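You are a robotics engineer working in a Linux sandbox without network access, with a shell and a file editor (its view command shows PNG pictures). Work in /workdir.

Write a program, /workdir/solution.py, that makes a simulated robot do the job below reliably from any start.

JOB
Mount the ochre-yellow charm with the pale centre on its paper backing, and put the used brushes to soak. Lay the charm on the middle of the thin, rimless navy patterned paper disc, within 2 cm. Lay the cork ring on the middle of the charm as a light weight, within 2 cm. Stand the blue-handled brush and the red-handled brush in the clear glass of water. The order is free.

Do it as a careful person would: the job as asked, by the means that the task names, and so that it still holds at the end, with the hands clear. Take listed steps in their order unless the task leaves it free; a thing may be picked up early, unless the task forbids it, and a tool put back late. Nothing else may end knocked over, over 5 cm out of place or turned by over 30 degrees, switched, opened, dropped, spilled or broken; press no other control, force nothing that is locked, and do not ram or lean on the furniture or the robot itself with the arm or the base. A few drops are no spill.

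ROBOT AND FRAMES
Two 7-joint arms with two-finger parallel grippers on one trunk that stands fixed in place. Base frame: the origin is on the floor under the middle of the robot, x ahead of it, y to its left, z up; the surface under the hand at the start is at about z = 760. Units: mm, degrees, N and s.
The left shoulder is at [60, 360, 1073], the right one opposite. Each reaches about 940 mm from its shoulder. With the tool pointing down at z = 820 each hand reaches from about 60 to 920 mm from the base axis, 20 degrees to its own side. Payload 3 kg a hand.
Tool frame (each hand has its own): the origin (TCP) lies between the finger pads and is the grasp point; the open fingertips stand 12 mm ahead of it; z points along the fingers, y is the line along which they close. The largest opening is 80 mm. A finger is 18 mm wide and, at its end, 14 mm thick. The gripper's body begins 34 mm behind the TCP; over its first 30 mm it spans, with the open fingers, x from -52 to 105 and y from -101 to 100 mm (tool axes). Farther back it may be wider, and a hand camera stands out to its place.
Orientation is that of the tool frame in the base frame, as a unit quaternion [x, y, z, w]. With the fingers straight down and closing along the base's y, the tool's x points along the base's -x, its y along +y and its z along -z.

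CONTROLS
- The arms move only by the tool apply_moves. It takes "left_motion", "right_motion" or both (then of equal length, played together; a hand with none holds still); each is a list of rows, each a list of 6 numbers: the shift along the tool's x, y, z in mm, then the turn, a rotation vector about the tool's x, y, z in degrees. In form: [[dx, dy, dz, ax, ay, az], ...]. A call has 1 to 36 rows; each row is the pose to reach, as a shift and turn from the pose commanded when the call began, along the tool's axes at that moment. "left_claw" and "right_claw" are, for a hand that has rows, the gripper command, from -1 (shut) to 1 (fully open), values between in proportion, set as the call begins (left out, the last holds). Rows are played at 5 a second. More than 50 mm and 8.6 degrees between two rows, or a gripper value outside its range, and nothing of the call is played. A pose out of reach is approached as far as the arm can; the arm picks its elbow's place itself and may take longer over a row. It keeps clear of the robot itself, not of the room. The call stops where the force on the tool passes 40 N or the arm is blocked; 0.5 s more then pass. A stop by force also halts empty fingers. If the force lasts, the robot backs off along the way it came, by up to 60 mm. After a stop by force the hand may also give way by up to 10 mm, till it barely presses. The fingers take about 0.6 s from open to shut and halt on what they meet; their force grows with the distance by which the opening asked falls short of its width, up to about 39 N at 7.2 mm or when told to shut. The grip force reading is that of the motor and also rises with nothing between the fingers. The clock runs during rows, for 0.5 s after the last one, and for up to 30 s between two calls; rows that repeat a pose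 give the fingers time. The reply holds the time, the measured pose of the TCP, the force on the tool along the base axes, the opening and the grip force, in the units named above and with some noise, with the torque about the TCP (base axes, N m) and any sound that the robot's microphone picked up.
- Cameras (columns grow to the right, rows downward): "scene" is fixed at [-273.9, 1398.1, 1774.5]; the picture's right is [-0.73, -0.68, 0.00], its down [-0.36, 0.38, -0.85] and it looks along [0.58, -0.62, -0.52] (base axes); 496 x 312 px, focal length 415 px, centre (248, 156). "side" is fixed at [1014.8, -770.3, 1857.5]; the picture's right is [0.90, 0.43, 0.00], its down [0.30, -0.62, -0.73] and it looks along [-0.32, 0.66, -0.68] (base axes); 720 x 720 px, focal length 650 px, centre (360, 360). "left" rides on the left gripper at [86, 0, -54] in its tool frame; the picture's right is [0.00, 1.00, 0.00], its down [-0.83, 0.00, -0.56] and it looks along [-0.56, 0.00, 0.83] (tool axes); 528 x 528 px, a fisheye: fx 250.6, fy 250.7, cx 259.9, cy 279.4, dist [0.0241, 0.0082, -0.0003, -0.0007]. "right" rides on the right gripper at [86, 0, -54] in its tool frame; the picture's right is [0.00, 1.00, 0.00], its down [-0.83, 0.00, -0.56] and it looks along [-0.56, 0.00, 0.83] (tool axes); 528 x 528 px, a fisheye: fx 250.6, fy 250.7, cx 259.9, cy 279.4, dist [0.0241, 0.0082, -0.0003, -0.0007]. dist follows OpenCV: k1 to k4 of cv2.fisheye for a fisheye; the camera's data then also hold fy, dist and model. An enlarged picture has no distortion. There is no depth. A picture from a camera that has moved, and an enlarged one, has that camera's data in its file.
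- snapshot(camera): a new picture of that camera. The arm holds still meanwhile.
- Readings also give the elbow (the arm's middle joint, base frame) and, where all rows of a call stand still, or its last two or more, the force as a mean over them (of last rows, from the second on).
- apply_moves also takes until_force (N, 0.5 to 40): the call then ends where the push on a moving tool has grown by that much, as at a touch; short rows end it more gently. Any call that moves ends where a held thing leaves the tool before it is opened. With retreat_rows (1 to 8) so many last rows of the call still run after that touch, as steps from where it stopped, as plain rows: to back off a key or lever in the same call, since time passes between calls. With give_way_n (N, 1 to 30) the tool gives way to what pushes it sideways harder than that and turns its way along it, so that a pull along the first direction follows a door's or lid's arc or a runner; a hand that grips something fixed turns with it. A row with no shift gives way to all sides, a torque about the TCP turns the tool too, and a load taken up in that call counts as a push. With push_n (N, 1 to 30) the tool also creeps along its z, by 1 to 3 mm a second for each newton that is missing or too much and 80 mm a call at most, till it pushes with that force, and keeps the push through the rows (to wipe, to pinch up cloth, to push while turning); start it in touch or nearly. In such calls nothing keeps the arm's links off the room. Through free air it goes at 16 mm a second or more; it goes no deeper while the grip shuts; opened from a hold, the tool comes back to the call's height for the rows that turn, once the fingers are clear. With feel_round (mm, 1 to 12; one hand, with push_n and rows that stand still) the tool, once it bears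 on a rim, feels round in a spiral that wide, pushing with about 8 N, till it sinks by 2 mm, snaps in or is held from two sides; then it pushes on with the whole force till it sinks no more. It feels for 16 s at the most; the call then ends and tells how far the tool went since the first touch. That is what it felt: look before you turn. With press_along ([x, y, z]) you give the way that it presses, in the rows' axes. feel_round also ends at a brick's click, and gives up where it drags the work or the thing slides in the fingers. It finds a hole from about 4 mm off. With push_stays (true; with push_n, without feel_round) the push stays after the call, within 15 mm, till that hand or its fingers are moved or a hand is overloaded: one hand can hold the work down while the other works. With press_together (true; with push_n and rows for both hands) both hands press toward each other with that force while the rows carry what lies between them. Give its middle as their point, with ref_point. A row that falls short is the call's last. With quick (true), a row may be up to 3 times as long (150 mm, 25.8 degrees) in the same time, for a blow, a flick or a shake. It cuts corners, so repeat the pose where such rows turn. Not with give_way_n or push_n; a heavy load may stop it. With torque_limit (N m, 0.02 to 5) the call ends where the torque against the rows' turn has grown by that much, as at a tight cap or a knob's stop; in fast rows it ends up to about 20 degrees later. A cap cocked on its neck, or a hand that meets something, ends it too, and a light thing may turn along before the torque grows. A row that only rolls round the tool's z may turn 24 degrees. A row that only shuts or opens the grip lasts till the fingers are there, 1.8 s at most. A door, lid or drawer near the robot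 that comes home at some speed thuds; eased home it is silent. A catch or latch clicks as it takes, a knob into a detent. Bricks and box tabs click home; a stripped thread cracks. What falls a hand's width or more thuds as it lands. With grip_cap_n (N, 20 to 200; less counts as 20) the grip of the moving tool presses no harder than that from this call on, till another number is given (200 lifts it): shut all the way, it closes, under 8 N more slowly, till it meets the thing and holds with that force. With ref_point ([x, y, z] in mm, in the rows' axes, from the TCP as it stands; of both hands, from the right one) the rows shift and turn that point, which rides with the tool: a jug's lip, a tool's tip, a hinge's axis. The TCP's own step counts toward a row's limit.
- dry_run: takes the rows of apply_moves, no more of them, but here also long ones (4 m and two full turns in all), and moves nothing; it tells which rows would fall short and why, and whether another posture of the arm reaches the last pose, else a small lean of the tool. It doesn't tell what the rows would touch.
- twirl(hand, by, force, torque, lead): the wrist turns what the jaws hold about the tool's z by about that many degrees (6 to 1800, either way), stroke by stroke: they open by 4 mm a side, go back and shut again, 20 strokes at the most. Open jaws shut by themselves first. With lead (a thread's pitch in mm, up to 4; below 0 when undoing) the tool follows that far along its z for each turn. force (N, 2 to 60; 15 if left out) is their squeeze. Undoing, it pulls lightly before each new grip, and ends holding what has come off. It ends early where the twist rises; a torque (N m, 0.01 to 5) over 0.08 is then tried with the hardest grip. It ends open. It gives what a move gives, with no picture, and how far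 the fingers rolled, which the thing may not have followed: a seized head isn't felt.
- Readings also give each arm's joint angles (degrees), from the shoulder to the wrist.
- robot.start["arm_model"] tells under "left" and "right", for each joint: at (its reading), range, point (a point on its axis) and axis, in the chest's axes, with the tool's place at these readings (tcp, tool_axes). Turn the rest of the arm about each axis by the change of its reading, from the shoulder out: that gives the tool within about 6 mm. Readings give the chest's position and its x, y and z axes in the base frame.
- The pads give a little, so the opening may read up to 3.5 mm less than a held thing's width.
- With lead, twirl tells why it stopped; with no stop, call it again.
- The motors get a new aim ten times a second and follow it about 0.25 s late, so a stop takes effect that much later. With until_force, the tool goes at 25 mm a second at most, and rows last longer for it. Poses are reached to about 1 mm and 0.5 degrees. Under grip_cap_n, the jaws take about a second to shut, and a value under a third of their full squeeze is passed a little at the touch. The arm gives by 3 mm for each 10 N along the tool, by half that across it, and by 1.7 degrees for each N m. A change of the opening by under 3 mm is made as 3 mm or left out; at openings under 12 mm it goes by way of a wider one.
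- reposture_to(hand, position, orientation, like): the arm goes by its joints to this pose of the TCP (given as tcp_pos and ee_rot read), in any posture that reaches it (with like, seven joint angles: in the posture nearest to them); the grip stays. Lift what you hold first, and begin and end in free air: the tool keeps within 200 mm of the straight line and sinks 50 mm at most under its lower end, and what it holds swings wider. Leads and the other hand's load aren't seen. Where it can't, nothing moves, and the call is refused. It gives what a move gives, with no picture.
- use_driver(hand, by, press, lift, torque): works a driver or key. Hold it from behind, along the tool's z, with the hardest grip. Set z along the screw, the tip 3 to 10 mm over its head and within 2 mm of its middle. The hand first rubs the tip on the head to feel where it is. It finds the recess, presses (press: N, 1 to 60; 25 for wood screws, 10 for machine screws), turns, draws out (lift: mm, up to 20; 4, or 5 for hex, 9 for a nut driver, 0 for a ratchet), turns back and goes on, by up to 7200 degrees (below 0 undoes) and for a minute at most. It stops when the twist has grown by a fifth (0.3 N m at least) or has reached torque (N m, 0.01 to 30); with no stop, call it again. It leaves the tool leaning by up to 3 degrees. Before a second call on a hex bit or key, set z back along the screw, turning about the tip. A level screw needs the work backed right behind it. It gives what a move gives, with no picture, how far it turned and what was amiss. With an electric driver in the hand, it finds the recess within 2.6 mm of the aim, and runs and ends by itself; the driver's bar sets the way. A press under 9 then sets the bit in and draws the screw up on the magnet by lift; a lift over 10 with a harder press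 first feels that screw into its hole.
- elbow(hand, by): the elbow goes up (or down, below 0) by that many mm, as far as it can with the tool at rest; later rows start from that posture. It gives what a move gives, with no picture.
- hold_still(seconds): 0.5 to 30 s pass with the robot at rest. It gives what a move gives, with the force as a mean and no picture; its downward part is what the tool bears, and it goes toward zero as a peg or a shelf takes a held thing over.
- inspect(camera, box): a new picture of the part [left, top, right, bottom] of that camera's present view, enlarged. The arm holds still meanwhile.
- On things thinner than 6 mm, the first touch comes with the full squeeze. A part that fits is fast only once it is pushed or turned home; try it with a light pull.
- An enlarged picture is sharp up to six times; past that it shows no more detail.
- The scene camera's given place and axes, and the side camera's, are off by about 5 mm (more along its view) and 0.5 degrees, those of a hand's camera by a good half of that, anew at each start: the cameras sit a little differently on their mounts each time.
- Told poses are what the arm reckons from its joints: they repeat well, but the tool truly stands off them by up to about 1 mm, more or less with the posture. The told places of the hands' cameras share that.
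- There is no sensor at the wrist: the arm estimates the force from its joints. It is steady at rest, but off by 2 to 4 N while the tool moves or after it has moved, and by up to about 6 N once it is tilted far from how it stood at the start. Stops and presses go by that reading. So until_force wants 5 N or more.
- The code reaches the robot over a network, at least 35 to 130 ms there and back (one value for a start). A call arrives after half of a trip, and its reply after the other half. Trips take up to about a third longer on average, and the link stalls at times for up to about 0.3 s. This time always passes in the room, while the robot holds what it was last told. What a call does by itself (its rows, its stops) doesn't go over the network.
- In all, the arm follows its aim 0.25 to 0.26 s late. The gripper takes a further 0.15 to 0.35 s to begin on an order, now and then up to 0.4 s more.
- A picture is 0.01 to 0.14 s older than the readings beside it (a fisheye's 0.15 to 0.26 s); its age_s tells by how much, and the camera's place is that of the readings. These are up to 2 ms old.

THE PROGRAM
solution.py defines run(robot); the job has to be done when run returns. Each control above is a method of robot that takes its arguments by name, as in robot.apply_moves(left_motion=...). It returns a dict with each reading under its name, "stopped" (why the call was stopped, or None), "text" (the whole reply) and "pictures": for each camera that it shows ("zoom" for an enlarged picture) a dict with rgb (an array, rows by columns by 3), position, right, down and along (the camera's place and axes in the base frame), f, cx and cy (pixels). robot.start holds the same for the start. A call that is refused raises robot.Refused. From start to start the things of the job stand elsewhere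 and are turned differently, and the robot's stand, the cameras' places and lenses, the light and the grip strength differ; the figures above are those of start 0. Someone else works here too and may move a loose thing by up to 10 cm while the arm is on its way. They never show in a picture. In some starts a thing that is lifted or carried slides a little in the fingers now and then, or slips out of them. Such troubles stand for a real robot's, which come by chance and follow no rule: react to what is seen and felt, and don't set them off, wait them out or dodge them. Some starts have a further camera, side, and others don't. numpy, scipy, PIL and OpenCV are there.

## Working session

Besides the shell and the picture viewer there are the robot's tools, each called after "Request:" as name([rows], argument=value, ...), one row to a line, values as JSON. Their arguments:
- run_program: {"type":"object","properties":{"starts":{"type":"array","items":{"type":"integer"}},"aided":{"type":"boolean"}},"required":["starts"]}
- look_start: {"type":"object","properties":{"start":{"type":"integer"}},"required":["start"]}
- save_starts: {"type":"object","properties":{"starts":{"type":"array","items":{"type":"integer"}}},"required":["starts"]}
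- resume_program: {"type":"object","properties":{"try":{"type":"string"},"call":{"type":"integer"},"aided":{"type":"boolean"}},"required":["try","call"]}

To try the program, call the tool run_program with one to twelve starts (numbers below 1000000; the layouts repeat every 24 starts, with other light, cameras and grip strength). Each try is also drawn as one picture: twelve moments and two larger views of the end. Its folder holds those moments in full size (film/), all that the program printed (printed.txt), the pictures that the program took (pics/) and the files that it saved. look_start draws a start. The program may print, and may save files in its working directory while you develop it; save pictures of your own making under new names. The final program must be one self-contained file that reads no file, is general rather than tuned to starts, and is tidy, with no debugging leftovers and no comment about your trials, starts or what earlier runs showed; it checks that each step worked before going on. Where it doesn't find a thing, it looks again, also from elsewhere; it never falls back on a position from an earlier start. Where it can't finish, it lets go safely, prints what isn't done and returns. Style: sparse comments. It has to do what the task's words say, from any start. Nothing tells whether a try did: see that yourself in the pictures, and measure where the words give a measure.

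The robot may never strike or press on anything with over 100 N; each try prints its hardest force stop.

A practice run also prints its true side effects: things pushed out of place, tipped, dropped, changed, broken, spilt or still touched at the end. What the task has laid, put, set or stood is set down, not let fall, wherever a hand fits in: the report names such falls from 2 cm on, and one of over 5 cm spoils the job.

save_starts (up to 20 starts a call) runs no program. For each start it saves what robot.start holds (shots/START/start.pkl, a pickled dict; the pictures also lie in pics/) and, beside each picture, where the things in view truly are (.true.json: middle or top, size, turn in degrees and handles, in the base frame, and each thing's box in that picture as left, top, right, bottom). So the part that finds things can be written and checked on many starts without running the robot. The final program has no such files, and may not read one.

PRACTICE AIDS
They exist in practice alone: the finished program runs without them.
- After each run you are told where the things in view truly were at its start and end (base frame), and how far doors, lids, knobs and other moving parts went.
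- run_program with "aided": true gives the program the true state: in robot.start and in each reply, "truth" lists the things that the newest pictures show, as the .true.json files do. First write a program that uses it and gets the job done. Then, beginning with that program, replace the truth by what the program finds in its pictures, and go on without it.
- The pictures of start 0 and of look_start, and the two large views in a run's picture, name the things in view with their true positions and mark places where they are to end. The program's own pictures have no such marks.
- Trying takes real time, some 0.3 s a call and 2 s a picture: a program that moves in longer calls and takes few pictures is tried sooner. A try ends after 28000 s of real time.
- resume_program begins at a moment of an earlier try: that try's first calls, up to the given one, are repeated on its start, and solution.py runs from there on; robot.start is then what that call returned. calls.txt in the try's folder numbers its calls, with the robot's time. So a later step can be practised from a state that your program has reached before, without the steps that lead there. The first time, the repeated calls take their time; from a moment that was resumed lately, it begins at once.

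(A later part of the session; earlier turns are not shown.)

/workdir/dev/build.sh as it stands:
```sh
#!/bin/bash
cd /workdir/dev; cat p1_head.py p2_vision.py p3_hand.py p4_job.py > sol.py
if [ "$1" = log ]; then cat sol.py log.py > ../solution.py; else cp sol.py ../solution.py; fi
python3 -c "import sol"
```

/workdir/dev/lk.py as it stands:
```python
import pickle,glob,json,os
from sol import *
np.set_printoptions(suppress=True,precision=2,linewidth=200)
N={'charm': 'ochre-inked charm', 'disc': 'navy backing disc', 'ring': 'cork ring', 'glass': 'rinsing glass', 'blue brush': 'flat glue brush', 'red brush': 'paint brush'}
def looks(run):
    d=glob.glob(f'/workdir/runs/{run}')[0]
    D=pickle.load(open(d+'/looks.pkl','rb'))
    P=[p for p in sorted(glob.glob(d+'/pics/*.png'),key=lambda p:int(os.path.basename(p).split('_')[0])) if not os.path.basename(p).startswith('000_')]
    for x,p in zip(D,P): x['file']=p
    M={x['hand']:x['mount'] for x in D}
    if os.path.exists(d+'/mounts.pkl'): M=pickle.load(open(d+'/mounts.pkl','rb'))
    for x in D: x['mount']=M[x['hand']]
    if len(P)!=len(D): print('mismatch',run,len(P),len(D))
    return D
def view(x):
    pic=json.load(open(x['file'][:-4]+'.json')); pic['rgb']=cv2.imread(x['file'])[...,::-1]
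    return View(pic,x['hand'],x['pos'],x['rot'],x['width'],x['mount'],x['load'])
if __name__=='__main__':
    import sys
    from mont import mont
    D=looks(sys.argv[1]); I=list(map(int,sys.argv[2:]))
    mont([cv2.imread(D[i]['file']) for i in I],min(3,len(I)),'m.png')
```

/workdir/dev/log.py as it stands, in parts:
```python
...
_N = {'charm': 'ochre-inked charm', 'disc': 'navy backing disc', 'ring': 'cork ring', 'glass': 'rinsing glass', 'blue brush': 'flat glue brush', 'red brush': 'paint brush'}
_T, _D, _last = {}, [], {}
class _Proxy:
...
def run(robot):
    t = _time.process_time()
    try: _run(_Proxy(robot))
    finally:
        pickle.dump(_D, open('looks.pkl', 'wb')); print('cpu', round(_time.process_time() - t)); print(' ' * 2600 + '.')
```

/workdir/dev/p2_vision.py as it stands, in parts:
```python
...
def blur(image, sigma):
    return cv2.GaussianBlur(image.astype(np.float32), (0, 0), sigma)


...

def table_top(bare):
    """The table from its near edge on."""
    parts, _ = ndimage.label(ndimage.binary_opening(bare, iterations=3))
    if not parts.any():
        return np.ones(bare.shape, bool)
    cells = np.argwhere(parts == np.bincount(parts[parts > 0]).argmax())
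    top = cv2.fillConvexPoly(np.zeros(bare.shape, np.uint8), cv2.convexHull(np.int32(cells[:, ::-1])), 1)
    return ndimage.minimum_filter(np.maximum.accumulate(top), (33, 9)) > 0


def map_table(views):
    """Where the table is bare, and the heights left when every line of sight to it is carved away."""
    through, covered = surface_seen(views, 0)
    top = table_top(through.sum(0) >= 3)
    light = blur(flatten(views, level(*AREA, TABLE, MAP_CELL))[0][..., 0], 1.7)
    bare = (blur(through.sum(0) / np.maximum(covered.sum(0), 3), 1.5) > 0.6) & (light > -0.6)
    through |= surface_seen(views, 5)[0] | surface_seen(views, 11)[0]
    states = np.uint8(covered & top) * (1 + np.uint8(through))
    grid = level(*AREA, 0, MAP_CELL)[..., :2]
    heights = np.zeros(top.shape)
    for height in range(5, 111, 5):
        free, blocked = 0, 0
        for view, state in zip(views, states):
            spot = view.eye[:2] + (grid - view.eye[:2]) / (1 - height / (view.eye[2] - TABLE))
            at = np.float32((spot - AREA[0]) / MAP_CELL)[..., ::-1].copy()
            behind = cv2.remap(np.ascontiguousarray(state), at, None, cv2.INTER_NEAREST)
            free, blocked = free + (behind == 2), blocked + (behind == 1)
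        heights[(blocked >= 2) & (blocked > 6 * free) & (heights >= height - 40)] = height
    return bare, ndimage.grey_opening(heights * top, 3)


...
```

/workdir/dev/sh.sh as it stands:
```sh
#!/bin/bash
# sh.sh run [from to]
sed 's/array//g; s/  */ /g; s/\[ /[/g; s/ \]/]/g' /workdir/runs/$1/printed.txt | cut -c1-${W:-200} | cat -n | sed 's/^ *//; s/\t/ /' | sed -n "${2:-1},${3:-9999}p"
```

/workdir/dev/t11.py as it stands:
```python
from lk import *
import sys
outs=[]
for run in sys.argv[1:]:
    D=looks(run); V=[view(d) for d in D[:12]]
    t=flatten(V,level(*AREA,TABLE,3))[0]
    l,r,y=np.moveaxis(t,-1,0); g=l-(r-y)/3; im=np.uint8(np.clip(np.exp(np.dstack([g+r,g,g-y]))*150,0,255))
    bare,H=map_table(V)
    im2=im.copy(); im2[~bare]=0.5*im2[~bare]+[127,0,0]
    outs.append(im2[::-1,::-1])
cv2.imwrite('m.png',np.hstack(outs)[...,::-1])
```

View /workdir/dev/m.png

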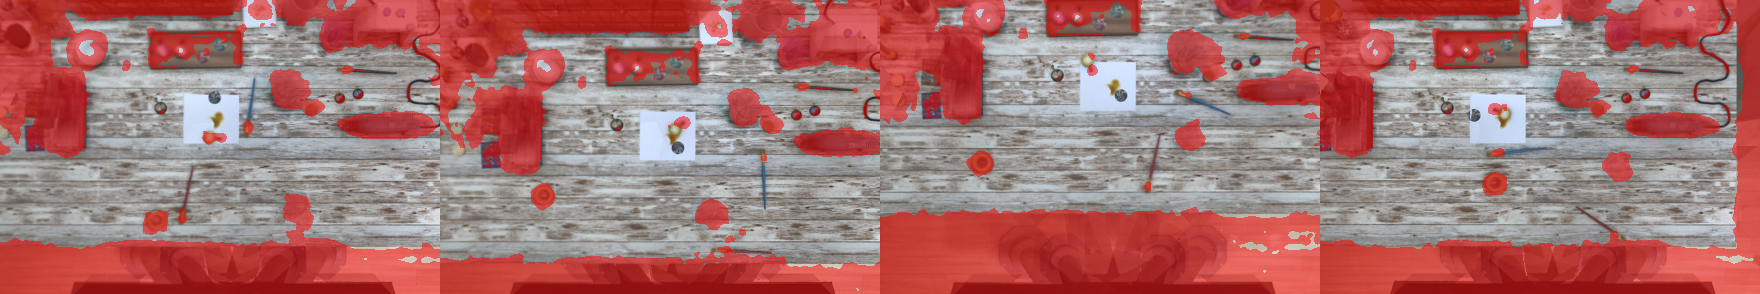

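```bash
cd /workdir/dev && python3 - <<'E'
s=open('p2_vision.py').read()
old=s[s.index("def table_top"):s.index("def map_table")]
new='''def largest_part(mask):
    parts, _ = ndimage.label(ndimage.binary_opening(mask, iterations=3))
    return parts == np.bincount(parts[parts > 0], minlength=1).argmax()


def table_top(seen):
    """The table from a little behind its near edge on."""
    cells = np.argwhere(largest_part(seen))
    top = cv2.fillConvexPoly(np.zeros(seen.shape, np.uint8), cv2.convexHull(np.int32(cells[:, ::-1])), 1)
    return ndimage.minimum_filter(np.maximum.accumulate(top), (33, 9)) > 0


'''
s=s.replace(old,new)
s=s.replace("bare = (blur(through.sum(0) / np.maximum(covered.sum(0), 3), 1.5) > 0.6) & (light > -0.6)","bare = largest_part((blur(through.sum(0) / np.maximum(covered.sum(0), 3), 1.5) > 0.6) & (light > -0.42))")
open('p2_vision.py','w').write(s)
s=open('log.py').read()
s=s.replace("print(' ' * 2600 + '.')","print('\\n' * 2600 + '.')")
open('log.py','w').write(s)
E
./build.sh log; python3 t11.py 009_start14 009_start11 009_start9 008_start0
cat > ev.sh <<'E'
#!/bin/bash
# events of a batch
for d in /workdir/runs/$1_start*; do r=$(basename $d); echo == $r; W=${W:-170} /workdir/dev/sh.sh $r | grep -vE '^[0-9]+ *$|^[0-9]+  ?([0-9]+ (left|right)|look|spot|grip|touch|gauge|survey|cpu|\.)' | sed -E "s/standing.*blue.*red.*/standing both/; s/standing \{'(\w+).*/standing \1/; s/; the commanded.*//; s/; another posture.*//; s/\(1 is at the shoulder\)//" | head -${H:-30}; done
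E
chmod +x ev.sh
```

```text
(no output)
```

View /workdir/dev/m.png

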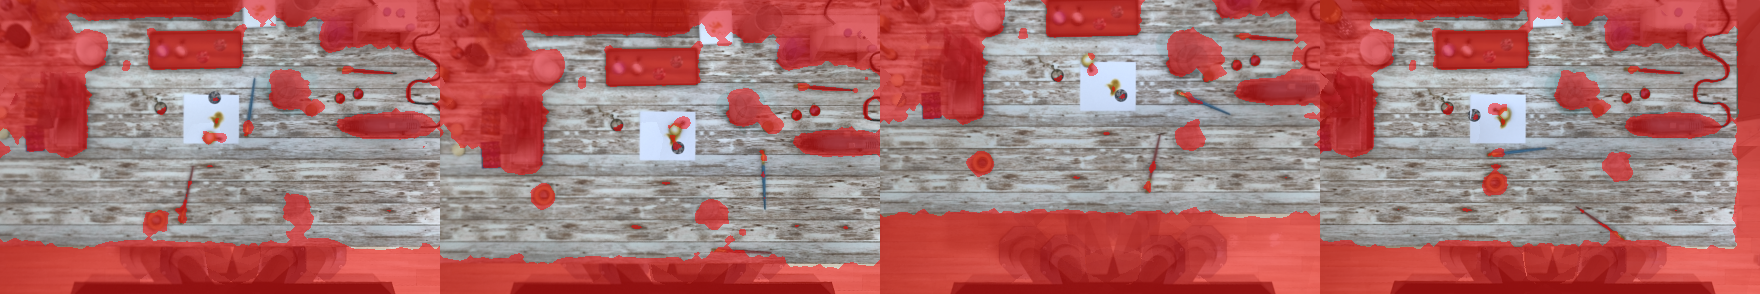

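Request:
run_program(starts=[22,9,14,15], aided=true)

```text
start 22: the program ran to its end; ended at 384 s after 186 calls; force stops 0; side effects: none; picture: runs/010_start22/film.png
truly, at the start (base frame, mm): ochre-inked charm middle [877.0, -43.0, 764.0], turned -53.0 degrees; navy backing disc middle [840.0, 11.0, 761.0], turned 22.0 degrees; cork ring middle [619.0, 345.0, 766.0], turned 78.0 degrees; flat glue brush middle [793.0, -117.0, 764.0], turned -97.0 degrees; water glass top [716.0, -378.0, 766.0], turned 160.0 degrees; charm stand middle [1186.0, 840.0, 849.0], turned -180.0 degrees; paint brush middle [610.0, -179.0, 764.0], turned 88.0 degrees; rinsing glass middle [716.0, -378.0, 803.0], turned 160.0 degrees
truly, at the end (base frame, mm): ochre-inked charm middle [849.0, 15.0, 764.0], turned -60.0 degrees; navy backing disc middle [841.0, 12.0, 761.0], turned 22.0 degrees; cork ring middle [841.0, 12.0, 775.0], turned -12.0 degrees; flat glue brush middle [717.0, -353.0, 841.0], turned -89.0 degrees; water glass top [716.0, -378.0, 766.0], turned 160.0 degrees; charm stand middle [1186.0, 840.0, 849.0], turned -180.0 degrees; paint brush middle [708.0, -353.0, 843.0], turned -94.0 degrees
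truly, parts that move: punch lever turns from -18 (shut) to 8 (open) degrees: -18 at the start, -18 to -18 on the way, -18 at the end; punch ram slides from -18 (shut) to 8 (open) mm: -17.6 at the start, -17.6 to -17.6 on the way, -17.6 at the end; punch drawer slides from 0 (shut) to 135 (open) mm: 0 at the start, 0 to 0 on the way, 0 at the end; heat tool switch slides from 0 (shut) to 10 (open) mm: 0 at the start, 0 to 0 on the way, 0 at the end


























































































































































































































































































































































































































































































































































































































































































































































































































































































































































































































































































































































































































































































































































































































































































































































































































































































































































































































































































































































































































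







































































































































































































































































































































































































































































































































































.

start 9: the program ran to its end; ended at 427 s after 207 calls; force stops 0; side effects: none; picture: runs/010_start9/film.png
truly, at the start (base frame, mm): ochre-inked charm middle [870.0, 72.0, 764.0], turned 110.0 degrees; navy backing disc middle [775.0, -24.0, 761.0], turned -18.0 degrees; cork ring middle [574.0, 389.0, 766.0], turned 28.0 degrees; flat glue brush middle [752.0, -268.0, 764.0], turned 67.0 degrees; water glass top [651.0, -216.0, 766.0], turned -105.0 degrees; charm stand middle [1089.0, 779.0, 849.0], turned -91.0 degrees; paint brush middle [570.0, -121.0, 764.0], turned 167.0 degrees; rinsing glass middle [651.0, -216.0, 803.0], turned -105.0 degrees; felt-faced presser middle [830.0, -285.0, 792.0], turned -90.0 degrees; punch lever middle [823.0, 435.0, 870.0], turned to -18.0 degrees (shut -18.0, open 8.0); lid middle [875.0, -205.0, 830.0], turned -90.0 degrees; punch ram middle [830.0, 435.0, 834.0], slid to -17.6 (shut -18.0, open 8.0); decoupage glue jar middle [875.0, -205.0, 796.0], turned -90.0 degrees; punch drawer middle [782.0, 435.0, 770.0], slid to 0.0 (shut 0.0, open 135.0); heat tool switch middle [780.0, -505.0, 814.0], slid to 0.0 (shut 0.0, open 10.0); finished flower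 charm middle [843.0, 171.0, 764.0], turned -62.0 degrees
truly, at the end (base frame, mm): ochre-inked charm middle [766.0, -31.0, 764.0], turned 130.0 degrees; navy backing disc middle [773.0, -25.0, 760.0], turned -18.0 degrees; cork ring middle [774.0, -26.0, 775.0], turned 88.0 degrees; flat glue brush middle [657.0, -192.0, 841.0], turned -104.0 degrees; water glass top [651.0, -216.0, 766.0], turned -105.0 degrees; charm stand middle [1089.0, 779.0, 849.0], turned -91.0 degrees; paint brush middle [665.0, -194.0, 843.0], turned -102.0 degrees
truly, parts that move: punch lever turns from -18 (shut) to 8 (open) degrees: -18 at the start, -18 to -18 on the way, -18 at the end; punch ram slides from -18 (shut) to 8 (open) mm: -17.6 at the start, -17.6 to -17.6 on the way, -17.6 at the end; punch drawer slides from 0 (shut) to 135 (open) mm: 0 at the start, 0 to 0 on the way, 0 at the end; heat tool switch slides from 0 (shut) to 10 (open) mm: 0 at the start, 0 to 0 on the way, 0 at the end












































































































































































































































































































































































































































































































































































































































































































































































































































































































































































































































































































































































































































































































































































































































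





















































































































































































































































































































































































































































































































































































































































































































































































































































































































































































































































































































































.

start 14: the program ran to its end; ended at 480 s after 216 calls; force stops 0; side effects: none; picture: runs/010_start14/film.png
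truly, at the start (base frame, mm): ochre-inked charm middle [647.0, 60.0, 764.0], turned 172.0 degrees; navy backing disc middle [767.0, 55.0, 761.0], turned -49.0 degrees; cork ring middle [402.0, 229.0, 766.0], turned 132.0 degrees; flat glue brush middle [737.0, -53.0, 764.0], turned 172.0 degrees; water glass top [447.0, -189.0, 766.0], turned -136.0 degrees; charm stand middle [1080.0, 882.0, 849.0], turned -76.0 degrees; paint brush middle [475.0, 138.0, 764.0], turned 168.0 degrees; felt-faced presser middle [730.0, -235.0, 792.0], turned -90.0 degrees; lid middle [775.0, -155.0, 830.0], turned -90.0 degrees; rinsing glass middle [447.0, -189.0, 803.0], turned -136.0 degrees; heat tool switch middle [680.0, -455.0, 814.0], slid to 0.0 (shut 0.0, open 10.0); craft heat tool middle [680.0, -431.0, 786.0], turned -90.0 degrees; decoupage glue jar middle [775.0, -155.0, 796.0], turned -90.0 degrees; rose pendant middle [769.0, -320.0, 761.0], turned -82.0 degrees; bluebell pendant middle [782.0, -375.0, 761.0], turned -82.0 degrees; punch lever middle [723.0, 485.0, 870.0], turned to -18.0 degrees (shut -18.0, open 8.0)
truly, at the end (base frame, mm): ochre-inked charm middle [766.0, 46.0, 764.0], turned 172.0 degrees; navy backing disc middle [766.0, 55.0, 761.0], turned -49.0 degrees; cork ring middle [767.0, 54.0, 775.0], turned 145.0 degrees; flat glue brush middle [422.0, -189.0, 841.0], turned 2.0 degrees; water glass top [447.0, -189.0, 766.0], turned -136.0 degrees; charm stand middle [1080.0, 882.0, 849.0], turned -76.0 degrees; paint brush middle [421.0, -180.0, 844.0], turned 2.0 degrees; punch lever middle [723.0, 485.0, 870.0], turned to -18.0 degrees (shut -18.0, open 8.0); heat tool switch middle [680.0, -455.0, 814.0], slid to 0.0 (shut 0.0, open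 10.0); purple patterned card middle [645.0, 595.0, 760.0], turned -87.0 degrees; punch ram middle [730.0, 485.0, 834.0], slid to -17.6 (shut -18.0, open 8.0); craft heat tool middle [680.0, -431.0, 786.0], turned -90.0 degrees; punch drawer middle [682.0, 485.0, 770.0], slid to 0.0 (shut 0.0, open 135.0); plywood round middle [660.0, 690.0, 761.0], turned -50.0 degrees
truly, parts that move: heat tool switch slides from 0 (shut) to 10 (open) mm: 0 at the start, 0 to 0 on the way, 0 at the end; punch lever turns from -18 (shut) to 8 (open) degrees: -18 at the start, -18 to -18 on the way, -18 at the end; punch ram slides from -18 (shut) to 8 (open) mm: -17.6 at the start, -17.6 to -17.6 on the way, -17.6 at the end; punch drawer slides from 0 (shut) to 135 (open) mm: 0 at the start, 0 to 0 on the way, 0 at the end; domes drawer slides from 0 (shut) to 88 (open) mm: 0 at the start, 0 to 0 on the way, 0 at the end; keys drawer slides from 0 (shut) to 88 (open) mm: 0 at the start, 0 to 0 on the way, 0 at the end; buttons drawer slides from 0 (shut) to 88 (open) mm: 0 at the start, 0 to 0 on the way, 0 at the end; curing lamp button slides from 0 (shut) to 3 (open) mm: -0 at the start, -0 to -0 on the way, -0 at the end











































































































































































































































































































































































































































































































































































































































































































































































































































































































































































































































































































































































































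






















































































































































































































































































































































































































































































































































































































































































































































































































































































































































































































































































































































































































































































































































































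.

start 15: the program ran to its end; ended at 440 s after 208 calls; force stops 0; side effects: none; picture: runs/010_start15/film.png
truly, at the start (base frame, mm): ochre-inked charm middle [796.0, -11.0, 764.0], turned -109.0 degrees; navy backing disc middle [708.0, -67.0, 761.0], turned 87.0 degrees; cork ring middle [496.0, 163.0, 766.0], turned -98.0 degrees; flat glue brush middle [761.0, -120.0, 764.0], turned 176.0 degrees; water glass top [590.0, -148.0, 766.0], turned -67.0 degrees; charm stand middle [1070.0, 842.0, 849.0], turned -173.0 degrees; paint brush middle [606.0, 108.0, 764.0], turned -96.0 degrees; rinsing glass middle [590.0, -148.0, 803.0], turned -67.0 degrees; lid middle [825.0, -205.0, 830.0], turned -90.0 degrees; felt-faced presser middle [780.0, -285.0, 792.0], turned -90.0 degrees; finished flower charm middle [793.0, 171.0, 764.0], turned -62.0 degrees; decoupage glue jar middle [825.0, -205.0, 796.0], turned -90.0 degrees; ink-stained scrap paper middle [753.0, 15.0, 760.0], its own corners [[680.0, 98.0, 760.0], [679.0, -68.0, 762.0], [825.0, -69.0, 760.0], [826.0, 97.0, 763.0]], 100% lying open; punch lever middle [773.0, 435.0, 870.0], turned to -18.0 degrees (shut -18.0, open 8.0); punch drawer middle [732.0, 435.0, 770.0], slid to 0.0 (shut 0.0, open 135.0); punch ram middle [780.0, 435.0, 834.0], slid to -17.6 (shut -18.0, open 8.0)
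truly, at the end (base frame, mm): ochre-inked charm middle [707.0, -75.0, 765.0], turned 171.0 degrees; navy backing disc middle [708.0, -67.0, 761.0], turned 86.0 degrees; cork ring middle [708.0, -65.0, 775.0], turned -98.0 degrees; flat glue brush middle [591.0, -123.0, 841.0], turned -88.0 degrees; water glass top [590.0, -148.0, 766.0], turned -67.0 degrees; charm stand middle [1070.0, 842.0, 849.0], turned -173.0 degrees; paint brush middle [582.0, -123.0, 843.0], turned -90.0 degrees; purple patterned card middle [695.0, 545.0, 760.0], turned -87.0 degrees; punch lever middle [773.0, 435.0, 870.0], turned to -18.0 degrees (shut -18.0, open 8.0); craft heat tool middle [730.0, -481.0, 786.0], turned -90.0 degrees
truly, parts that move: punch lever turns from -18 (shut) to 8 (open) degrees: -18 at the start, -18 to -18 on the way, -18 at the end; punch drawer slides from 0 (shut) to 135 (open) mm: 0 at the start, 0 to 0 on the way, 0 at the end; punch ram slides from -18 (shut) to 8 (open) mm: -17.6 at the start, -17.6 to -17.6 on the way, -17.6 at the end; heat tool switch slides from 0 (shut) to 10 (open) mm: 0 at the start, 0 to 0 on the way, 0 at the end; keys drawer slides from 0 (shut) to 88 (open) mm: 0 at the start, 0 to 0 on the way, 0 at the end; buttons drawer slides from 0 (shut) to 88 (open) mm: 0 at the start, 0 to 0 on the way, 0 at the end






















































































































































































































































































































































































































































































































































































































































































































































































































































































































































































































































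











































































































































































































































































































































































































































































































































































































































































































































































































































































































































































































































































































































































































































































































































































































































































































































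.
```

```bash
cd /workdir/dev && ./ev.sh 010 | grep -v 'plan\|standing'; python3 - <<'E'
s=open('log.py').read()
s=s.replace("; print('\\n' * 2600 + '.')","; _F.close()")
s=s.replace("_T, _D, _last =","""_F = open('log.txt', 'w'); _print = print
def print(*a):
    _print(*a, file=_F)
    if not str(a[0]).startswith((' ', 'plan', 'survey', 'standing', 'cpu', '!!')): _print(*a)
_T, _D, _last =""")
open('log.py','w').write(s)
E
sed -i 's#/printed.txt#/log.txt#' sh.sh; ./build.sh log
```

```text
== 010_start14
199 All done.
== 010_start15
147  reposture_to [-35.5, -14.7, 6.2, 130.8, -1.9, 83.5, -9.2]
197 All done.
== 010_start22
171 All done.
== 010_start9
196 All done.
```

Request:
run_program(starts=[1,2,3,4,5,6,7,8], aided=true)

```text
start 1: the program ran to its end; ended at 409 s after 190 calls; force stops 0; side effects: none; picture: runs/011_start1/film.png
truly, at the start (base frame, mm): ochre-inked charm middle [821.0, 101.0, 765.0], turned 142.0 degrees; navy backing disc middle [803.0, 48.0, 761.0], turned 84.0 degrees; cork ring middle [520.0, 329.0, 766.0], turned 19.0 degrees; flat glue brush middle [700.0, -23.0, 764.0], turned -89.0 degrees; water glass top [500.0, -217.0, 766.0], turned -76.0 degrees; charm stand middle [1164.0, 929.0, 849.0], turned 97.0 degrees; paint brush middle [440.0, 74.0, 764.0], turned 97.0 degrees; rinsing glass middle [500.0, -217.0, 803.0], turned -76.0 degrees; felt-faced presser middle [830.0, -185.0, 792.0], turned -90.0 degrees; heat tool switch middle [780.0, -405.0, 814.0], slid to 0.0 (shut 0.0, open 10.0); lid middle [875.0, -105.0, 830.0], turned -90.0 degrees; craft heat tool middle [780.0, -381.0, 786.0], turned -90.0 degrees
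truly, at the end (base frame, mm): ochre-inked charm middle [795.0, 43.0, 764.0], turned 122.0 degrees; navy backing disc middle [802.0, 49.0, 760.0], turned 84.0 degrees; cork ring middle [799.0, 47.0, 775.0], turned -121.0 degrees; flat glue brush middle [484.0, -198.0, 841.0], turned -45.0 degrees; water glass top [500.0, -217.0, 766.0], turned -76.0 degrees; charm stand middle [1164.0, 929.0, 849.0], turned 97.0 degrees; paint brush middle [522.0, -230.0, 842.0], turned 164.0 degrees
truly, parts that move: heat tool switch slides from 0 (shut) to 10 (open) mm: 0 at the start, 0 to 0 on the way, 0 at the end; punch lever turns from -18 (shut) to 8 (open) degrees: -18 at the start, -18 to -18 on the way, -18 at the end; punch ram slides from -18 (shut) to 8 (open) mm: -17.6 at the start, -17.6 to -17.6 on the way, -17.6 at the end; punch drawer slides from 0 (shut) to 135 (open) mm: 0 at the start, 0 to 0 on the way, 0 at the end; curing lamp button slides from 0 (shut) to 3 (open) mm: -0 at the start, -0 to -0 on the way, -0 at the end
All done.

start 2: the program ran to its end; ended at 466 s after 221 calls; force stops 0; side effects: none; picture: runs/011_start2/film.png
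truly, at the start (base frame, mm): ochre-inked charm middle [763.0, 179.0, 764.0], turned 150.0 degrees; navy backing disc middle [726.0, 87.0, 761.0], turned 6.0 degrees; cork ring middle [530.0, 472.0, 766.0], turned 2.0 degrees; flat glue brush middle [660.0, -163.0, 764.0], turned -108.0 degrees; water glass top [545.0, -122.0, 766.0], turned -97.0 degrees; charm stand middle [1006.0, 963.0, 849.0], turned 4.0 degrees; paint brush middle [392.0, 60.0, 764.0], turned 168.0 degrees; rinsing glass middle [545.0, -122.0, 803.0], turned -97.0 degrees; finished flower charm middle [743.0, 271.0, 764.0], turned -62.0 degrees; punch lever middle [723.0, 535.0, 870.0], turned to -18.0 degrees (shut -18.0, open 8.0); felt-faced presser middle [730.0, -185.0, 792.0], turned -90.0 degrees; lid middle [775.0, -105.0, 830.0], turned -90.0 degrees; punch ram middle [730.0, 535.0, 834.0], slid to -17.6 (shut -18.0, open 8.0); ink-stained scrap paper middle [703.0, 115.0, 760.0], its own corners [[630.0, 198.0, 760.0], [629.0, 32.0, 763.0], [775.0, 32.0, 760.0], [776.0, 198.0, 761.0]], 100% lying open; punch drawer middle [682.0, 535.0, 770.0], slid to 0.0 (shut 0.0, open 135.0); decoupage glue jar middle [775.0, -105.0, 796.0], turned -90.0 degrees
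truly, at the end (base frame, mm): ochre-inked charm middle [723.0, 79.0, 764.0], turned 151.0 degrees; navy backing disc middle [726.0, 87.0, 760.0], turned 6.0 degrees; cork ring middle [729.0, 87.0, 775.0], turned -1.0 degrees; flat glue brush middle [537.0, -98.0, 841.0], turned -77.0 degrees; water glass top [545.0, -122.0, 766.0], turned -96.0 degrees; charm stand middle [1006.0, 963.0, 849.0], turned 4.0 degrees; paint brush middle [544.0, -148.0, 842.0], turned 73.0 degrees; punch lever middle [723.0, 535.0, 870.0], turned to -18.0 degrees (shut -18.0, open 8.0); punch ram middle [730.0, 535.0, 834.0], slid to -17.6 (shut -18.0, open 8.0); purple patterned card middle [645.0, 645.0, 760.0], turned -87.0 degrees; heat tool switch middle [680.0, -405.0, 814.0], slid to 0.0 (shut 0.0, open 10.0); punch drawer middle [682.0, 535.0, 770.0], slid to 0.0 (shut 0.0, open 135.0); craft heat tool middle [680.0, -381.0, 786.0], turned -90.0 degrees; circle punch middle [710.0, 535.0, 810.0], turned -90.0 degrees; plywood round middle [660.0, 740.0, 761.0], turned -50.0 degrees
truly, parts that move: punch lever turns from -18 (shut) to 8 (open) degrees: -18 at the start, -18 to -18 on the way, -18 at the end; punch ram slides from -18 (shut) to 8 (open) mm: -17.6 at the start, -17.6 to -17.6 on the way, -17.6 at the end; punch drawer slides from 0 (shut) to 135 (open) mm: 0 at the start, 0 to 0 on the way, 0 at the end; heat tool switch slides from 0 (shut) to 10 (open) mm: 0 at the start, 0 to 0 on the way, 0 at the end; rounds drawer slides from 0 (shut) to 88 (open) mm: 0 at the start, 0 to 0 on the way, 0 at the end; buttons drawer slides from 0 (shut) to 88 (open) mm: 0 at the start, 0 to 0 on the way, 0 at the end; spare drawer slides from 0 (shut) to 88 (open) mm: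 0 at the start, 0 to 0 on the way, 0 at the end; curing lamp button slides from 0 (shut) to 3 (open) mm: -0 at the start, -0 to -0 on the way, -0 at the end
All done.

start 3: the program ran to its end; ended at 399 s after 187 calls; force stops 0; side effects: presser was pushed out of place; picture: runs/011_start3/film.png
truly, at the start (base frame, mm): ochre-inked charm middle [823.0, 66.0, 764.0], turned 27.0 degrees; navy backing disc middle [761.0, 4.0, 761.0], turned -89.0 degrees; cork ring middle [533.0, 256.0, 766.0], turned -114.0 degrees; flat glue brush middle [672.0, -293.0, 764.0], turned 37.0 degrees; water glass top [598.0, -132.0, 766.0], turned 73.0 degrees; charm stand middle [1027.0, 824.0, 849.0], turned -175.0 degrees; paint brush middle [583.0, -27.0, 764.0], turned 8.0 degrees; rinsing glass middle [598.0, -132.0, 803.0], turned 73.0 degrees; lid middle [825.0, -205.0, 830.0], turned -90.0 degrees; felt-faced presser middle [780.0, -285.0, 792.0], turned -90.0 degrees; decoupage glue jar middle [825.0, -205.0, 796.0], turned -90.0 degrees; finished flower charm middle [793.0, 171.0, 764.0], turned -62.0 degrees; punch lever middle [773.0, 435.0, 870.0], turned to -18.0 degrees (shut -18.0, open 8.0); rose pendant middle [819.0, -370.0, 761.0], turned -82.0 degrees; punch ram middle [780.0, 435.0, 834.0], slid to -17.6 (shut -18.0, open 8.0); ink-stained scrap paper middle [753.0, 15.0, 760.0], its own corners [[680.0, 98.0, 760.0], [679.0, -68.0, 763.0], [825.0, -69.0, 760.0], [826.0, 97.0, 763.0]], 100% lying open
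truly, at the end (base frame, mm): ochre-inked charm middle [762.0, 12.0, 764.0], turned 8.0 degrees; navy backing disc middle [761.0, 4.0, 761.0], turned -89.0 degrees; cork ring middle [762.0, 3.0, 775.0], turned 166.0 degrees; flat glue brush middle [573.0, -131.0, 841.0], turned -1.0 degrees; water glass top [598.0, -132.0, 766.0], turned 73.0 degrees; charm stand middle [1027.0, 824.0, 849.0], turned -175.0 degrees; paint brush middle [573.0, -140.0, 843.0], turned -1.0 degrees; heat tool switch middle [730.0, -505.0, 814.0], slid to 0.0 (shut 0.0, open 10.0); purple patterned card middle [695.0, 545.0, 760.0], turned -87.0 degrees; punch lever middle [773.0, 435.0, 870.0], turned to -18.0 degrees (shut -18.0, open 8.0); craft heat tool middle [730.0, -481.0, 786.0], turned -90.0 degrees
truly, parts that move: punch lever turns from -18 (shut) to 8 (open) degrees: -18 at the start, -18 to -18 on the way, -18 at the end; punch ram slides from -18 (shut) to 8 (open) mm: -17.6 at the start, -17.6 to -17.6 on the way, -17.6 at the end; punch drawer slides from 0 (shut) to 135 (open) mm: 0 at the start, 0 to 0 on the way, 0 at the end; heat tool switch slides from 0 (shut) to 10 (open) mm: 0 at the start, 0 to 0 on the way, 0 at the end; keys drawer slides from 0 (shut) to 88 (open) mm: 0 at the start, 0 to 0 on the way, 0 at the end; buttons drawer slides from 0 (shut) to 88 (open) mm: 0 at the start, 0 to 0 on the way, 0 at the end
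All done.

start 4: the program ran to its end; ended at 612 s after 287 calls; force stops 0; side effects: none; picture: runs/011_start4/film.png
truly, at the start (base frame, mm): ochre-inked charm middle [601.0, 79.0, 764.0], turned 142.0 degrees; navy backing disc middle [653.0, 112.0, 761.0], turned -47.0 degrees; cork ring middle [324.0, 345.0, 766.0], turned 164.0 degrees; flat glue brush middle [546.0, -140.0, 764.0], turned 92.0 degrees; water glass top [372.0, -321.0, 766.0], turned 96.0 degrees; charm stand middle [975.0, 873.0, 849.0], turned 107.0 degrees; paint brush middle [403.0, -70.0, 764.0], turned 30.0 degrees; felt-faced presser middle [630.0, -235.0, 792.0], turned -90.0 degrees; finished flower charm middle [643.0, 221.0, 764.0], turned -62.0 degrees; rinsing glass middle [372.0, -321.0, 803.0], turned 96.0 degrees; lid middle [675.0, -155.0, 830.0], turned -90.0 degrees; twine knot middle [683.0, 268.0, 763.0], turned -90.0 degrees; heat tool switch middle [580.0, -455.0, 814.0], slid to 0.0 (shut 0.0, open 10.0); decoupage glue jar middle [675.0, -155.0, 796.0], turned -90.0 degrees; ink-stained scrap paper middle [603.0, 65.0, 760.0], its own corners [[530.0, 148.0, 760.0], [529.0, -18.0, 763.0], [675.0, -18.0, 760.0], [676.0, 148.0, 763.0]], 100% lying open; rose pendant middle [669.0, -319.0, 761.0], turned -82.0 degrees
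truly, at the end (base frame, mm): ochre-inked charm middle [648.0, 104.0, 764.0], turned 143.0 degrees; navy backing disc middle [653.0, 112.0, 761.0], turned -47.0 degrees; cork ring middle [653.0, 111.0, 775.0], turned 149.0 degrees; flat glue brush middle [396.0, -326.0, 841.0], turned 164.0 degrees; water glass top [372.0, -321.0, 766.0], turned 96.0 degrees; charm stand middle [975.0, 873.0, 849.0], turned 107.0 degrees; paint brush middle [394.0, -334.0, 842.0], turned 167.0 degrees; punch lever middle [623.0, 485.0, 870.0], turned to -18.0 degrees (shut -18.0, open 8.0); heat tool switch middle [580.0, -455.0, 814.0], slid to 0.0 (shut 0.0, open 10.0); punch ram middle [630.0, 485.0, 834.0], slid to -17.6 (shut -18.0, open 8.0); purple patterned card middle [545.0, 595.0, 760.0], turned -87.0 degrees; craft heat tool middle [580.0, -430.0, 786.0], turned -90.0 degrees; punch drawer middle [582.0, 485.0, 770.0], slid to 0.0 (shut 0.0, open 135.0); rinsing glass middle [372.0, -321.0, 803.0], turned 96.0 degrees; plywood round middle [560.0, 690.0, 761.0], turned -50.0 degrees; circle punch middle [610.0, 485.0, 810.0], turned -90.0 degrees
truly, parts that move: heat tool switch slides from 0 (shut) to 10 (open) mm: 0 at the start, 0 to 0 on the way, 0 at the end; punch lever turns from -18 (shut) to 8 (open) degrees: -18 at the start, -18 to -18 on the way, -18 at the end; punch ram slides from -18 (shut) to 8 (open) mm: -17.6 at the start, -17.6 to -17.6 on the way, -17.6 at the end; punch drawer slides from 0 (shut) to 135 (open) mm: 0 at the start, 0 to 0 on the way, 0 at the end; domes drawer slides from 0 (shut) to 88 (open) mm: 0 at the start, 0 to 0 on the way, 0 at the end; rounds drawer slides from 0 (shut) to 88 (open) mm: 0 at the start, 0 to 0 on the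 way, 0 at the end; thread drawer slides from 0 (shut) to 88 (open) mm: 0 at the start, 0 to 0 on the way, 0 at the end; keys drawer slides from 0 (shut) to 88 (open) mm: 0 at the start, 0 to 0 on the way, 0 at the end
lay: the ring slipped out of the fingers
soak: the blue brush slipped out of the fingers
soak: the red brush slipped out of the fingers
All done.

start 5: the program ran to its end; ended at 388 s after 186 calls; force stops 0; side effects: none; picture: runs/011_start5/film.png
truly, at the start (base frame, mm): ochre-inked charm middle [756.0, 121.0, 764.0], turned 50.0 degrees; navy backing disc middle [683.0, 40.0, 761.0], turned 78.0 degrees; cork ring middle [550.0, 253.0, 766.0], turned -166.0 degrees; flat glue brush middle [680.0, -96.0, 764.0], turned -43.0 degrees; water glass top [499.0, -348.0, 766.0], turned 65.0 degrees; charm stand middle [1065.0, 821.0, 849.0], turned 174.0 degrees; paint brush middle [413.0, -150.0, 764.0], turned 56.0 degrees; rinsing glass middle [499.0, -348.0, 803.0], turned 65.0 degrees; finished flower charm middle [793.0, 221.0, 764.0], turned -62.0 degrees; ink-stained scrap paper middle [753.0, 65.0, 760.0], its own corners [[680.0, 148.0, 760.0], [679.0, -18.0, 763.0], [825.0, -19.0, 760.0], [826.0, 147.0, 763.0]], 100% lying open; punch lever middle [773.0, 485.0, 870.0], turned to -18.0 degrees (shut -18.0, open 8.0); felt-faced presser middle [780.0, -235.0, 792.0], turned -90.0 degrees; punch ram middle [780.0, 485.0, 834.0], slid to -17.6 (shut -18.0, open 8.0); lid middle [825.0, -155.0, 830.0], turned -90.0 degrees; punch drawer middle [732.0, 485.0, 770.0], slid to 0.0 (shut 0.0, open 135.0); heat tool switch middle [730.0, -455.0, 814.0], slid to 0.0 (shut 0.0, open 10.0)
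truly, at the end (base frame, mm): ochre-inked charm middle [676.0, 46.0, 764.0], turned 50.0 degrees; navy backing disc middle [681.0, 40.0, 760.0], turned 77.0 degrees; cork ring middle [683.0, 41.0, 775.0], turned -167.0 degrees; flat glue brush middle [478.0, -334.0, 841.0], turned -28.0 degrees; charm stand middle [1065.0, 821.0, 849.0], turned 174.0 degrees; paint brush middle [474.0, -342.0, 843.0], turned -33.0 degrees; rinsing glass middle [499.0, -348.0, 803.0], turned 65.0 degrees; punch lever middle [773.0, 485.0, 870.0], turned to -18.0 degrees (shut -18.0, open 8.0); heat tool switch middle [730.0, -455.0, 814.0], slid to 0.0 (shut 0.0, open 10.0); purple patterned card middle [695.0, 595.0, 760.0], turned -87.0 degrees
truly, parts that move: punch lever turns from -18 (shut) to 8 (open) degrees: -18 at the start, -18 to -18 on the way, -18 at the end; punch ram slides from -18 (shut) to 8 (open) mm: -17.6 at the start, -17.6 to -17.6 on the way, -17.6 at the end; punch drawer slides from 0 (shut) to 135 (open) mm: 0 at the start, 0 to 0 on the way, 0 at the end; heat tool switch slides from 0 (shut) to 10 (open) mm: 0 at the start, 0 to 0 on the way, 0 at the end; curing lamp button slides from 0 (shut) to 3 (open) mm: -0 at the start, -0 to -0 on the way, -0 at the end; buttons drawer slides from 0 (shut) to 88 (open) mm: 0 at the start, 0 to 0 on the way, 0 at the end
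All done.

start 6: the program ran to its end; ended at 381 s after 185 calls; force stops 0; side effects: none; picture: runs/011_start6/film.png
truly, at the start (base frame, mm): ochre-inked charm middle [780.0, 51.0, 764.0], turned -100.0 degrees; navy backing disc middle [771.0, -18.0, 761.0], turned 98.0 degrees; cork ring middle [490.0, 273.0, 766.0], turned 55.0 degrees; flat glue brush middle [653.0, -151.0, 764.0], turned -12.0 degrees; water glass top [567.0, -419.0, 766.0], turned 113.0 degrees; charm stand middle [1036.0, 830.0, 849.0], turned -148.0 degrees; paint brush middle [465.0, -6.0, 764.0], turned 69.0 degrees; rinsing glass middle [567.0, -419.0, 803.0], turned 113.0 degrees; finished flower charm middle [793.0, 171.0, 764.0], turned -62.0 degrees; felt-faced presser middle [780.0, -285.0, 792.0], turned -90.0 degrees; punch lever middle [773.0, 435.0, 870.0], turned to -18.0 degrees (shut -18.0, open 8.0); punch ram middle [780.0, 435.0, 834.0], slid to -17.6 (shut -18.0, open 8.0); lid middle [825.0, -205.0, 830.0], turned -90.0 degrees; punch drawer middle [732.0, 435.0, 770.0], slid to 0.0 (shut 0.0, open 135.0); heat tool switch middle [730.0, -505.0, 814.0], slid to 0.0 (shut 0.0, open 10.0); ink-stained scrap paper middle [753.0, 15.0, 760.0], its own corners [[680.0, 98.0, 760.0], [679.0, -68.0, 763.0], [825.0, -69.0, 760.0], [826.0, 97.0, 763.0]], 100% lying open
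truly, at the end (base frame, mm): ochre-inked charm middle [781.0, -21.0, 764.0], turned -100.0 degrees; navy backing disc middle [771.0, -19.0, 760.0], turned 98.0 degrees; cork ring middle [774.0, -19.0, 775.0], turned -62.0 degrees; flat glue brush middle [549.0, -402.0, 841.0], turned -45.0 degrees; charm stand middle [1036.0, 830.0, 849.0], turned -148.0 degrees; paint brush middle [541.0, -409.0, 845.0], turned -45.0 degrees; rinsing glass middle [567.0, -419.0, 803.0], turned 113.0 degrees; heat tool switch middle [730.0, -505.0, 814.0], slid to 0.0 (shut 0.0, open 10.0); purple patterned card middle [695.0, 545.0, 760.0], turned -87.0 degrees; punch lever middle [773.0, 435.0, 870.0], turned to -18.0 degrees (shut -18.0, open 8.0); craft heat tool middle [730.0, -481.0, 786.0], turned -90.0 degrees
truly, parts that move: punch lever turns from -18 (shut) to 8 (open) degrees: -18 at the start, -18 to -18 on the way, -18 at the end; punch ram slides from -18 (shut) to 8 (open) mm: -17.6 at the start, -17.6 to -17.6 on the way, -17.6 at the end; punch drawer slides from 0 (shut) to 135 (open) mm: 0 at the start, 0 to 0 on the way, 0 at the end; heat tool switch slides from 0 (shut) to 10 (open) mm: 0 at the start, 0 to 0 on the way, 0 at the end; keys drawer slides from 0 (shut) to 88 (open) mm: 0 at the start, 0 to 0 on the way, 0 at the end; buttons drawer slides from 0 (shut) to 88 (open) mm: 0 at the start, 0 to 0 on the way, 0 at the end
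All done.

start 7: the program ran to its end; ended at 433 s after 224 calls; force stops 0; side effects: none; picture: runs/011_start7/film.png
truly, at the start (base frame, mm): ochre-inked charm middle [865.0, 193.0, 764.0], turned 101.0 degrees; navy backing disc middle [821.0, 102.0, 761.0], turned -14.0 degrees; cork ring middle [467.0, 432.0, 766.0], turned -164.0 degrees; flat glue brush middle [726.0, -87.0, 764.0], turned -1.0 degrees; water glass top [675.0, 64.0, 766.0], turned 33.0 degrees; charm stand middle [1148.0, 975.0, 849.0], turned 40.0 degrees; paint brush middle [444.0, -39.0, 764.0], turned -85.0 degrees; punch lever middle [823.0, 585.0, 870.0], turned to -18.0 degrees (shut -18.0, open 8.0); finished flower charm middle [843.0, 321.0, 764.0], turned -62.0 degrees; punch ram middle [830.0, 585.0, 834.0], slid to -17.6 (shut -18.0, open 8.0); punch drawer middle [782.0, 585.0, 770.0], slid to 0.0 (shut 0.0, open 135.0); rinsing glass middle [675.0, 64.0, 803.0], turned 33.0 degrees; ink-stained scrap paper middle [803.0, 165.0, 760.0], its own corners [[730.0, 248.0, 760.0], [729.0, 82.0, 763.0], [875.0, 81.0, 760.0], [876.0, 247.0, 763.0]], 100% lying open; circle punch middle [810.0, 585.0, 810.0], turned -90.0 degrees; purple patterned card middle [745.0, 695.0, 760.0], turned -87.0 degrees
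truly, at the end (base frame, mm): ochre-inked charm middle [814.0, 100.0, 764.0], turned 101.0 degrees; navy backing disc middle [821.0, 102.0, 760.0], turned -14.0 degrees; cork ring middle [821.0, 101.0, 775.0], turned 34.0 degrees; flat glue brush middle [654.0, 50.0, 841.0], turned 28.0 degrees; water glass top [675.0, 64.0, 766.0], turned 33.0 degrees; charm stand middle [1148.0, 975.0, 849.0], turned 40.0 degrees; paint brush middle [701.0, 72.0, 844.0], turned -178.0 degrees
truly, parts that move: punch lever turns from -18 (shut) to 8 (open) degrees: -18 at the start, -18 to -18 on the way, -18 at the end; punch ram slides from -18 (shut) to 8 (open) mm: -17.6 at the start, -17.6 to -17.6 on the way, -17.6 at the end; punch drawer slides from 0 (shut) to 135 (open) mm: 0 at the start, 0 to 0 on the way, 0 at the end; heat tool switch slides from 0 (shut) to 10 (open) mm: 0 at the start, 0 to 0 on the way, 0 at the end; curing lamp button slides from 0 (shut) to 3 (open) mm: -0 at the start, -0 to -0 on the way, -0 at the end
soak: the red brush slipped out of the fingers
All done.

start 8: the program ran to its end; ended at 406 s after 199 calls; force stops 0; side effects: none; picture: runs/011_start8/film.png
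truly, at the start (base frame, mm): ochre-inked charm middle [789.0, 202.0, 764.0], turned -25.0 degrees; navy backing disc middle [826.0, 148.0, 761.0], turned 115.0 degrees; cork ring middle [640.0, 154.0, 766.0], turned 65.0 degrees; flat glue brush middle [711.0, -105.0, 764.0], turned 92.0 degrees; water glass top [559.0, -347.0, 766.0], turned -64.0 degrees; charm stand middle [1149.0, 982.0, 849.0], turned -110.0 degrees; paint brush middle [590.0, 247.0, 764.0], turned -15.0 degrees; rinsing glass middle [559.0, -347.0, 803.0], turned -64.0 degrees; heat tool switch middle [780.0, -355.0, 814.0], slid to 0.0 (shut 0.0, open 10.0); felt-faced presser middle [830.0, -135.0, 792.0], turned -90.0 degrees; craft heat tool middle [780.0, -331.0, 786.0], turned -90.0 degrees; lid middle [875.0, -55.0, 830.0], turned -90.0 degrees; rose pendant middle [869.0, -220.0, 761.0], turned -82.0 degrees; decoupage glue jar middle [875.0, -55.0, 796.0], turned -90.0 degrees; bluebell pendant middle [882.0, -275.0, 761.0], turned -82.0 degrees; finished flower charm middle [843.0, 321.0, 764.0], turned -62.0 degrees
truly, at the end (base frame, mm): ochre-inked charm middle [836.0, 149.0, 764.0], turned -75.0 degrees; navy backing disc middle [826.0, 148.0, 761.0], turned 115.0 degrees; cork ring middle [829.0, 145.0, 775.0], turned 55.0 degrees; flat glue brush middle [551.0, -324.0, 841.0], turned -75.0 degrees; water glass top [559.0, -347.0, 766.0], turned -64.0 degrees; charm stand middle [1149.0, 982.0, 849.0], turned -110.0 degrees; paint brush middle [559.0, -321.0, 843.0], turned -72.0 degrees; rinsing glass middle [559.0, -347.0, 803.0], turned -64.0 degrees
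truly, parts that move: heat tool switch slides from 0 (shut) to 10 (open) mm: 0 at the start, 0 to 0 on the way, 0 at the end; punch lever turns from -18 (shut) to 8 (open) degrees: -18 at the start, -18 to -18 on the way, -18 at the end; punch ram slides from -18 (shut) to 8 (open) mm: -17.6 at the start, -17.6 to -17.6 on the way, -17.6 at the end; punch drawer slides from 0 (shut) to 135 (open) mm: 0 at the start, 0 to 0 on the way, 0 at the end; curing lamp button slides from 0 (shut) to 3 (open) mm: -0 at the start, -0 to -0 on the way, -0 at the end
All done.
```

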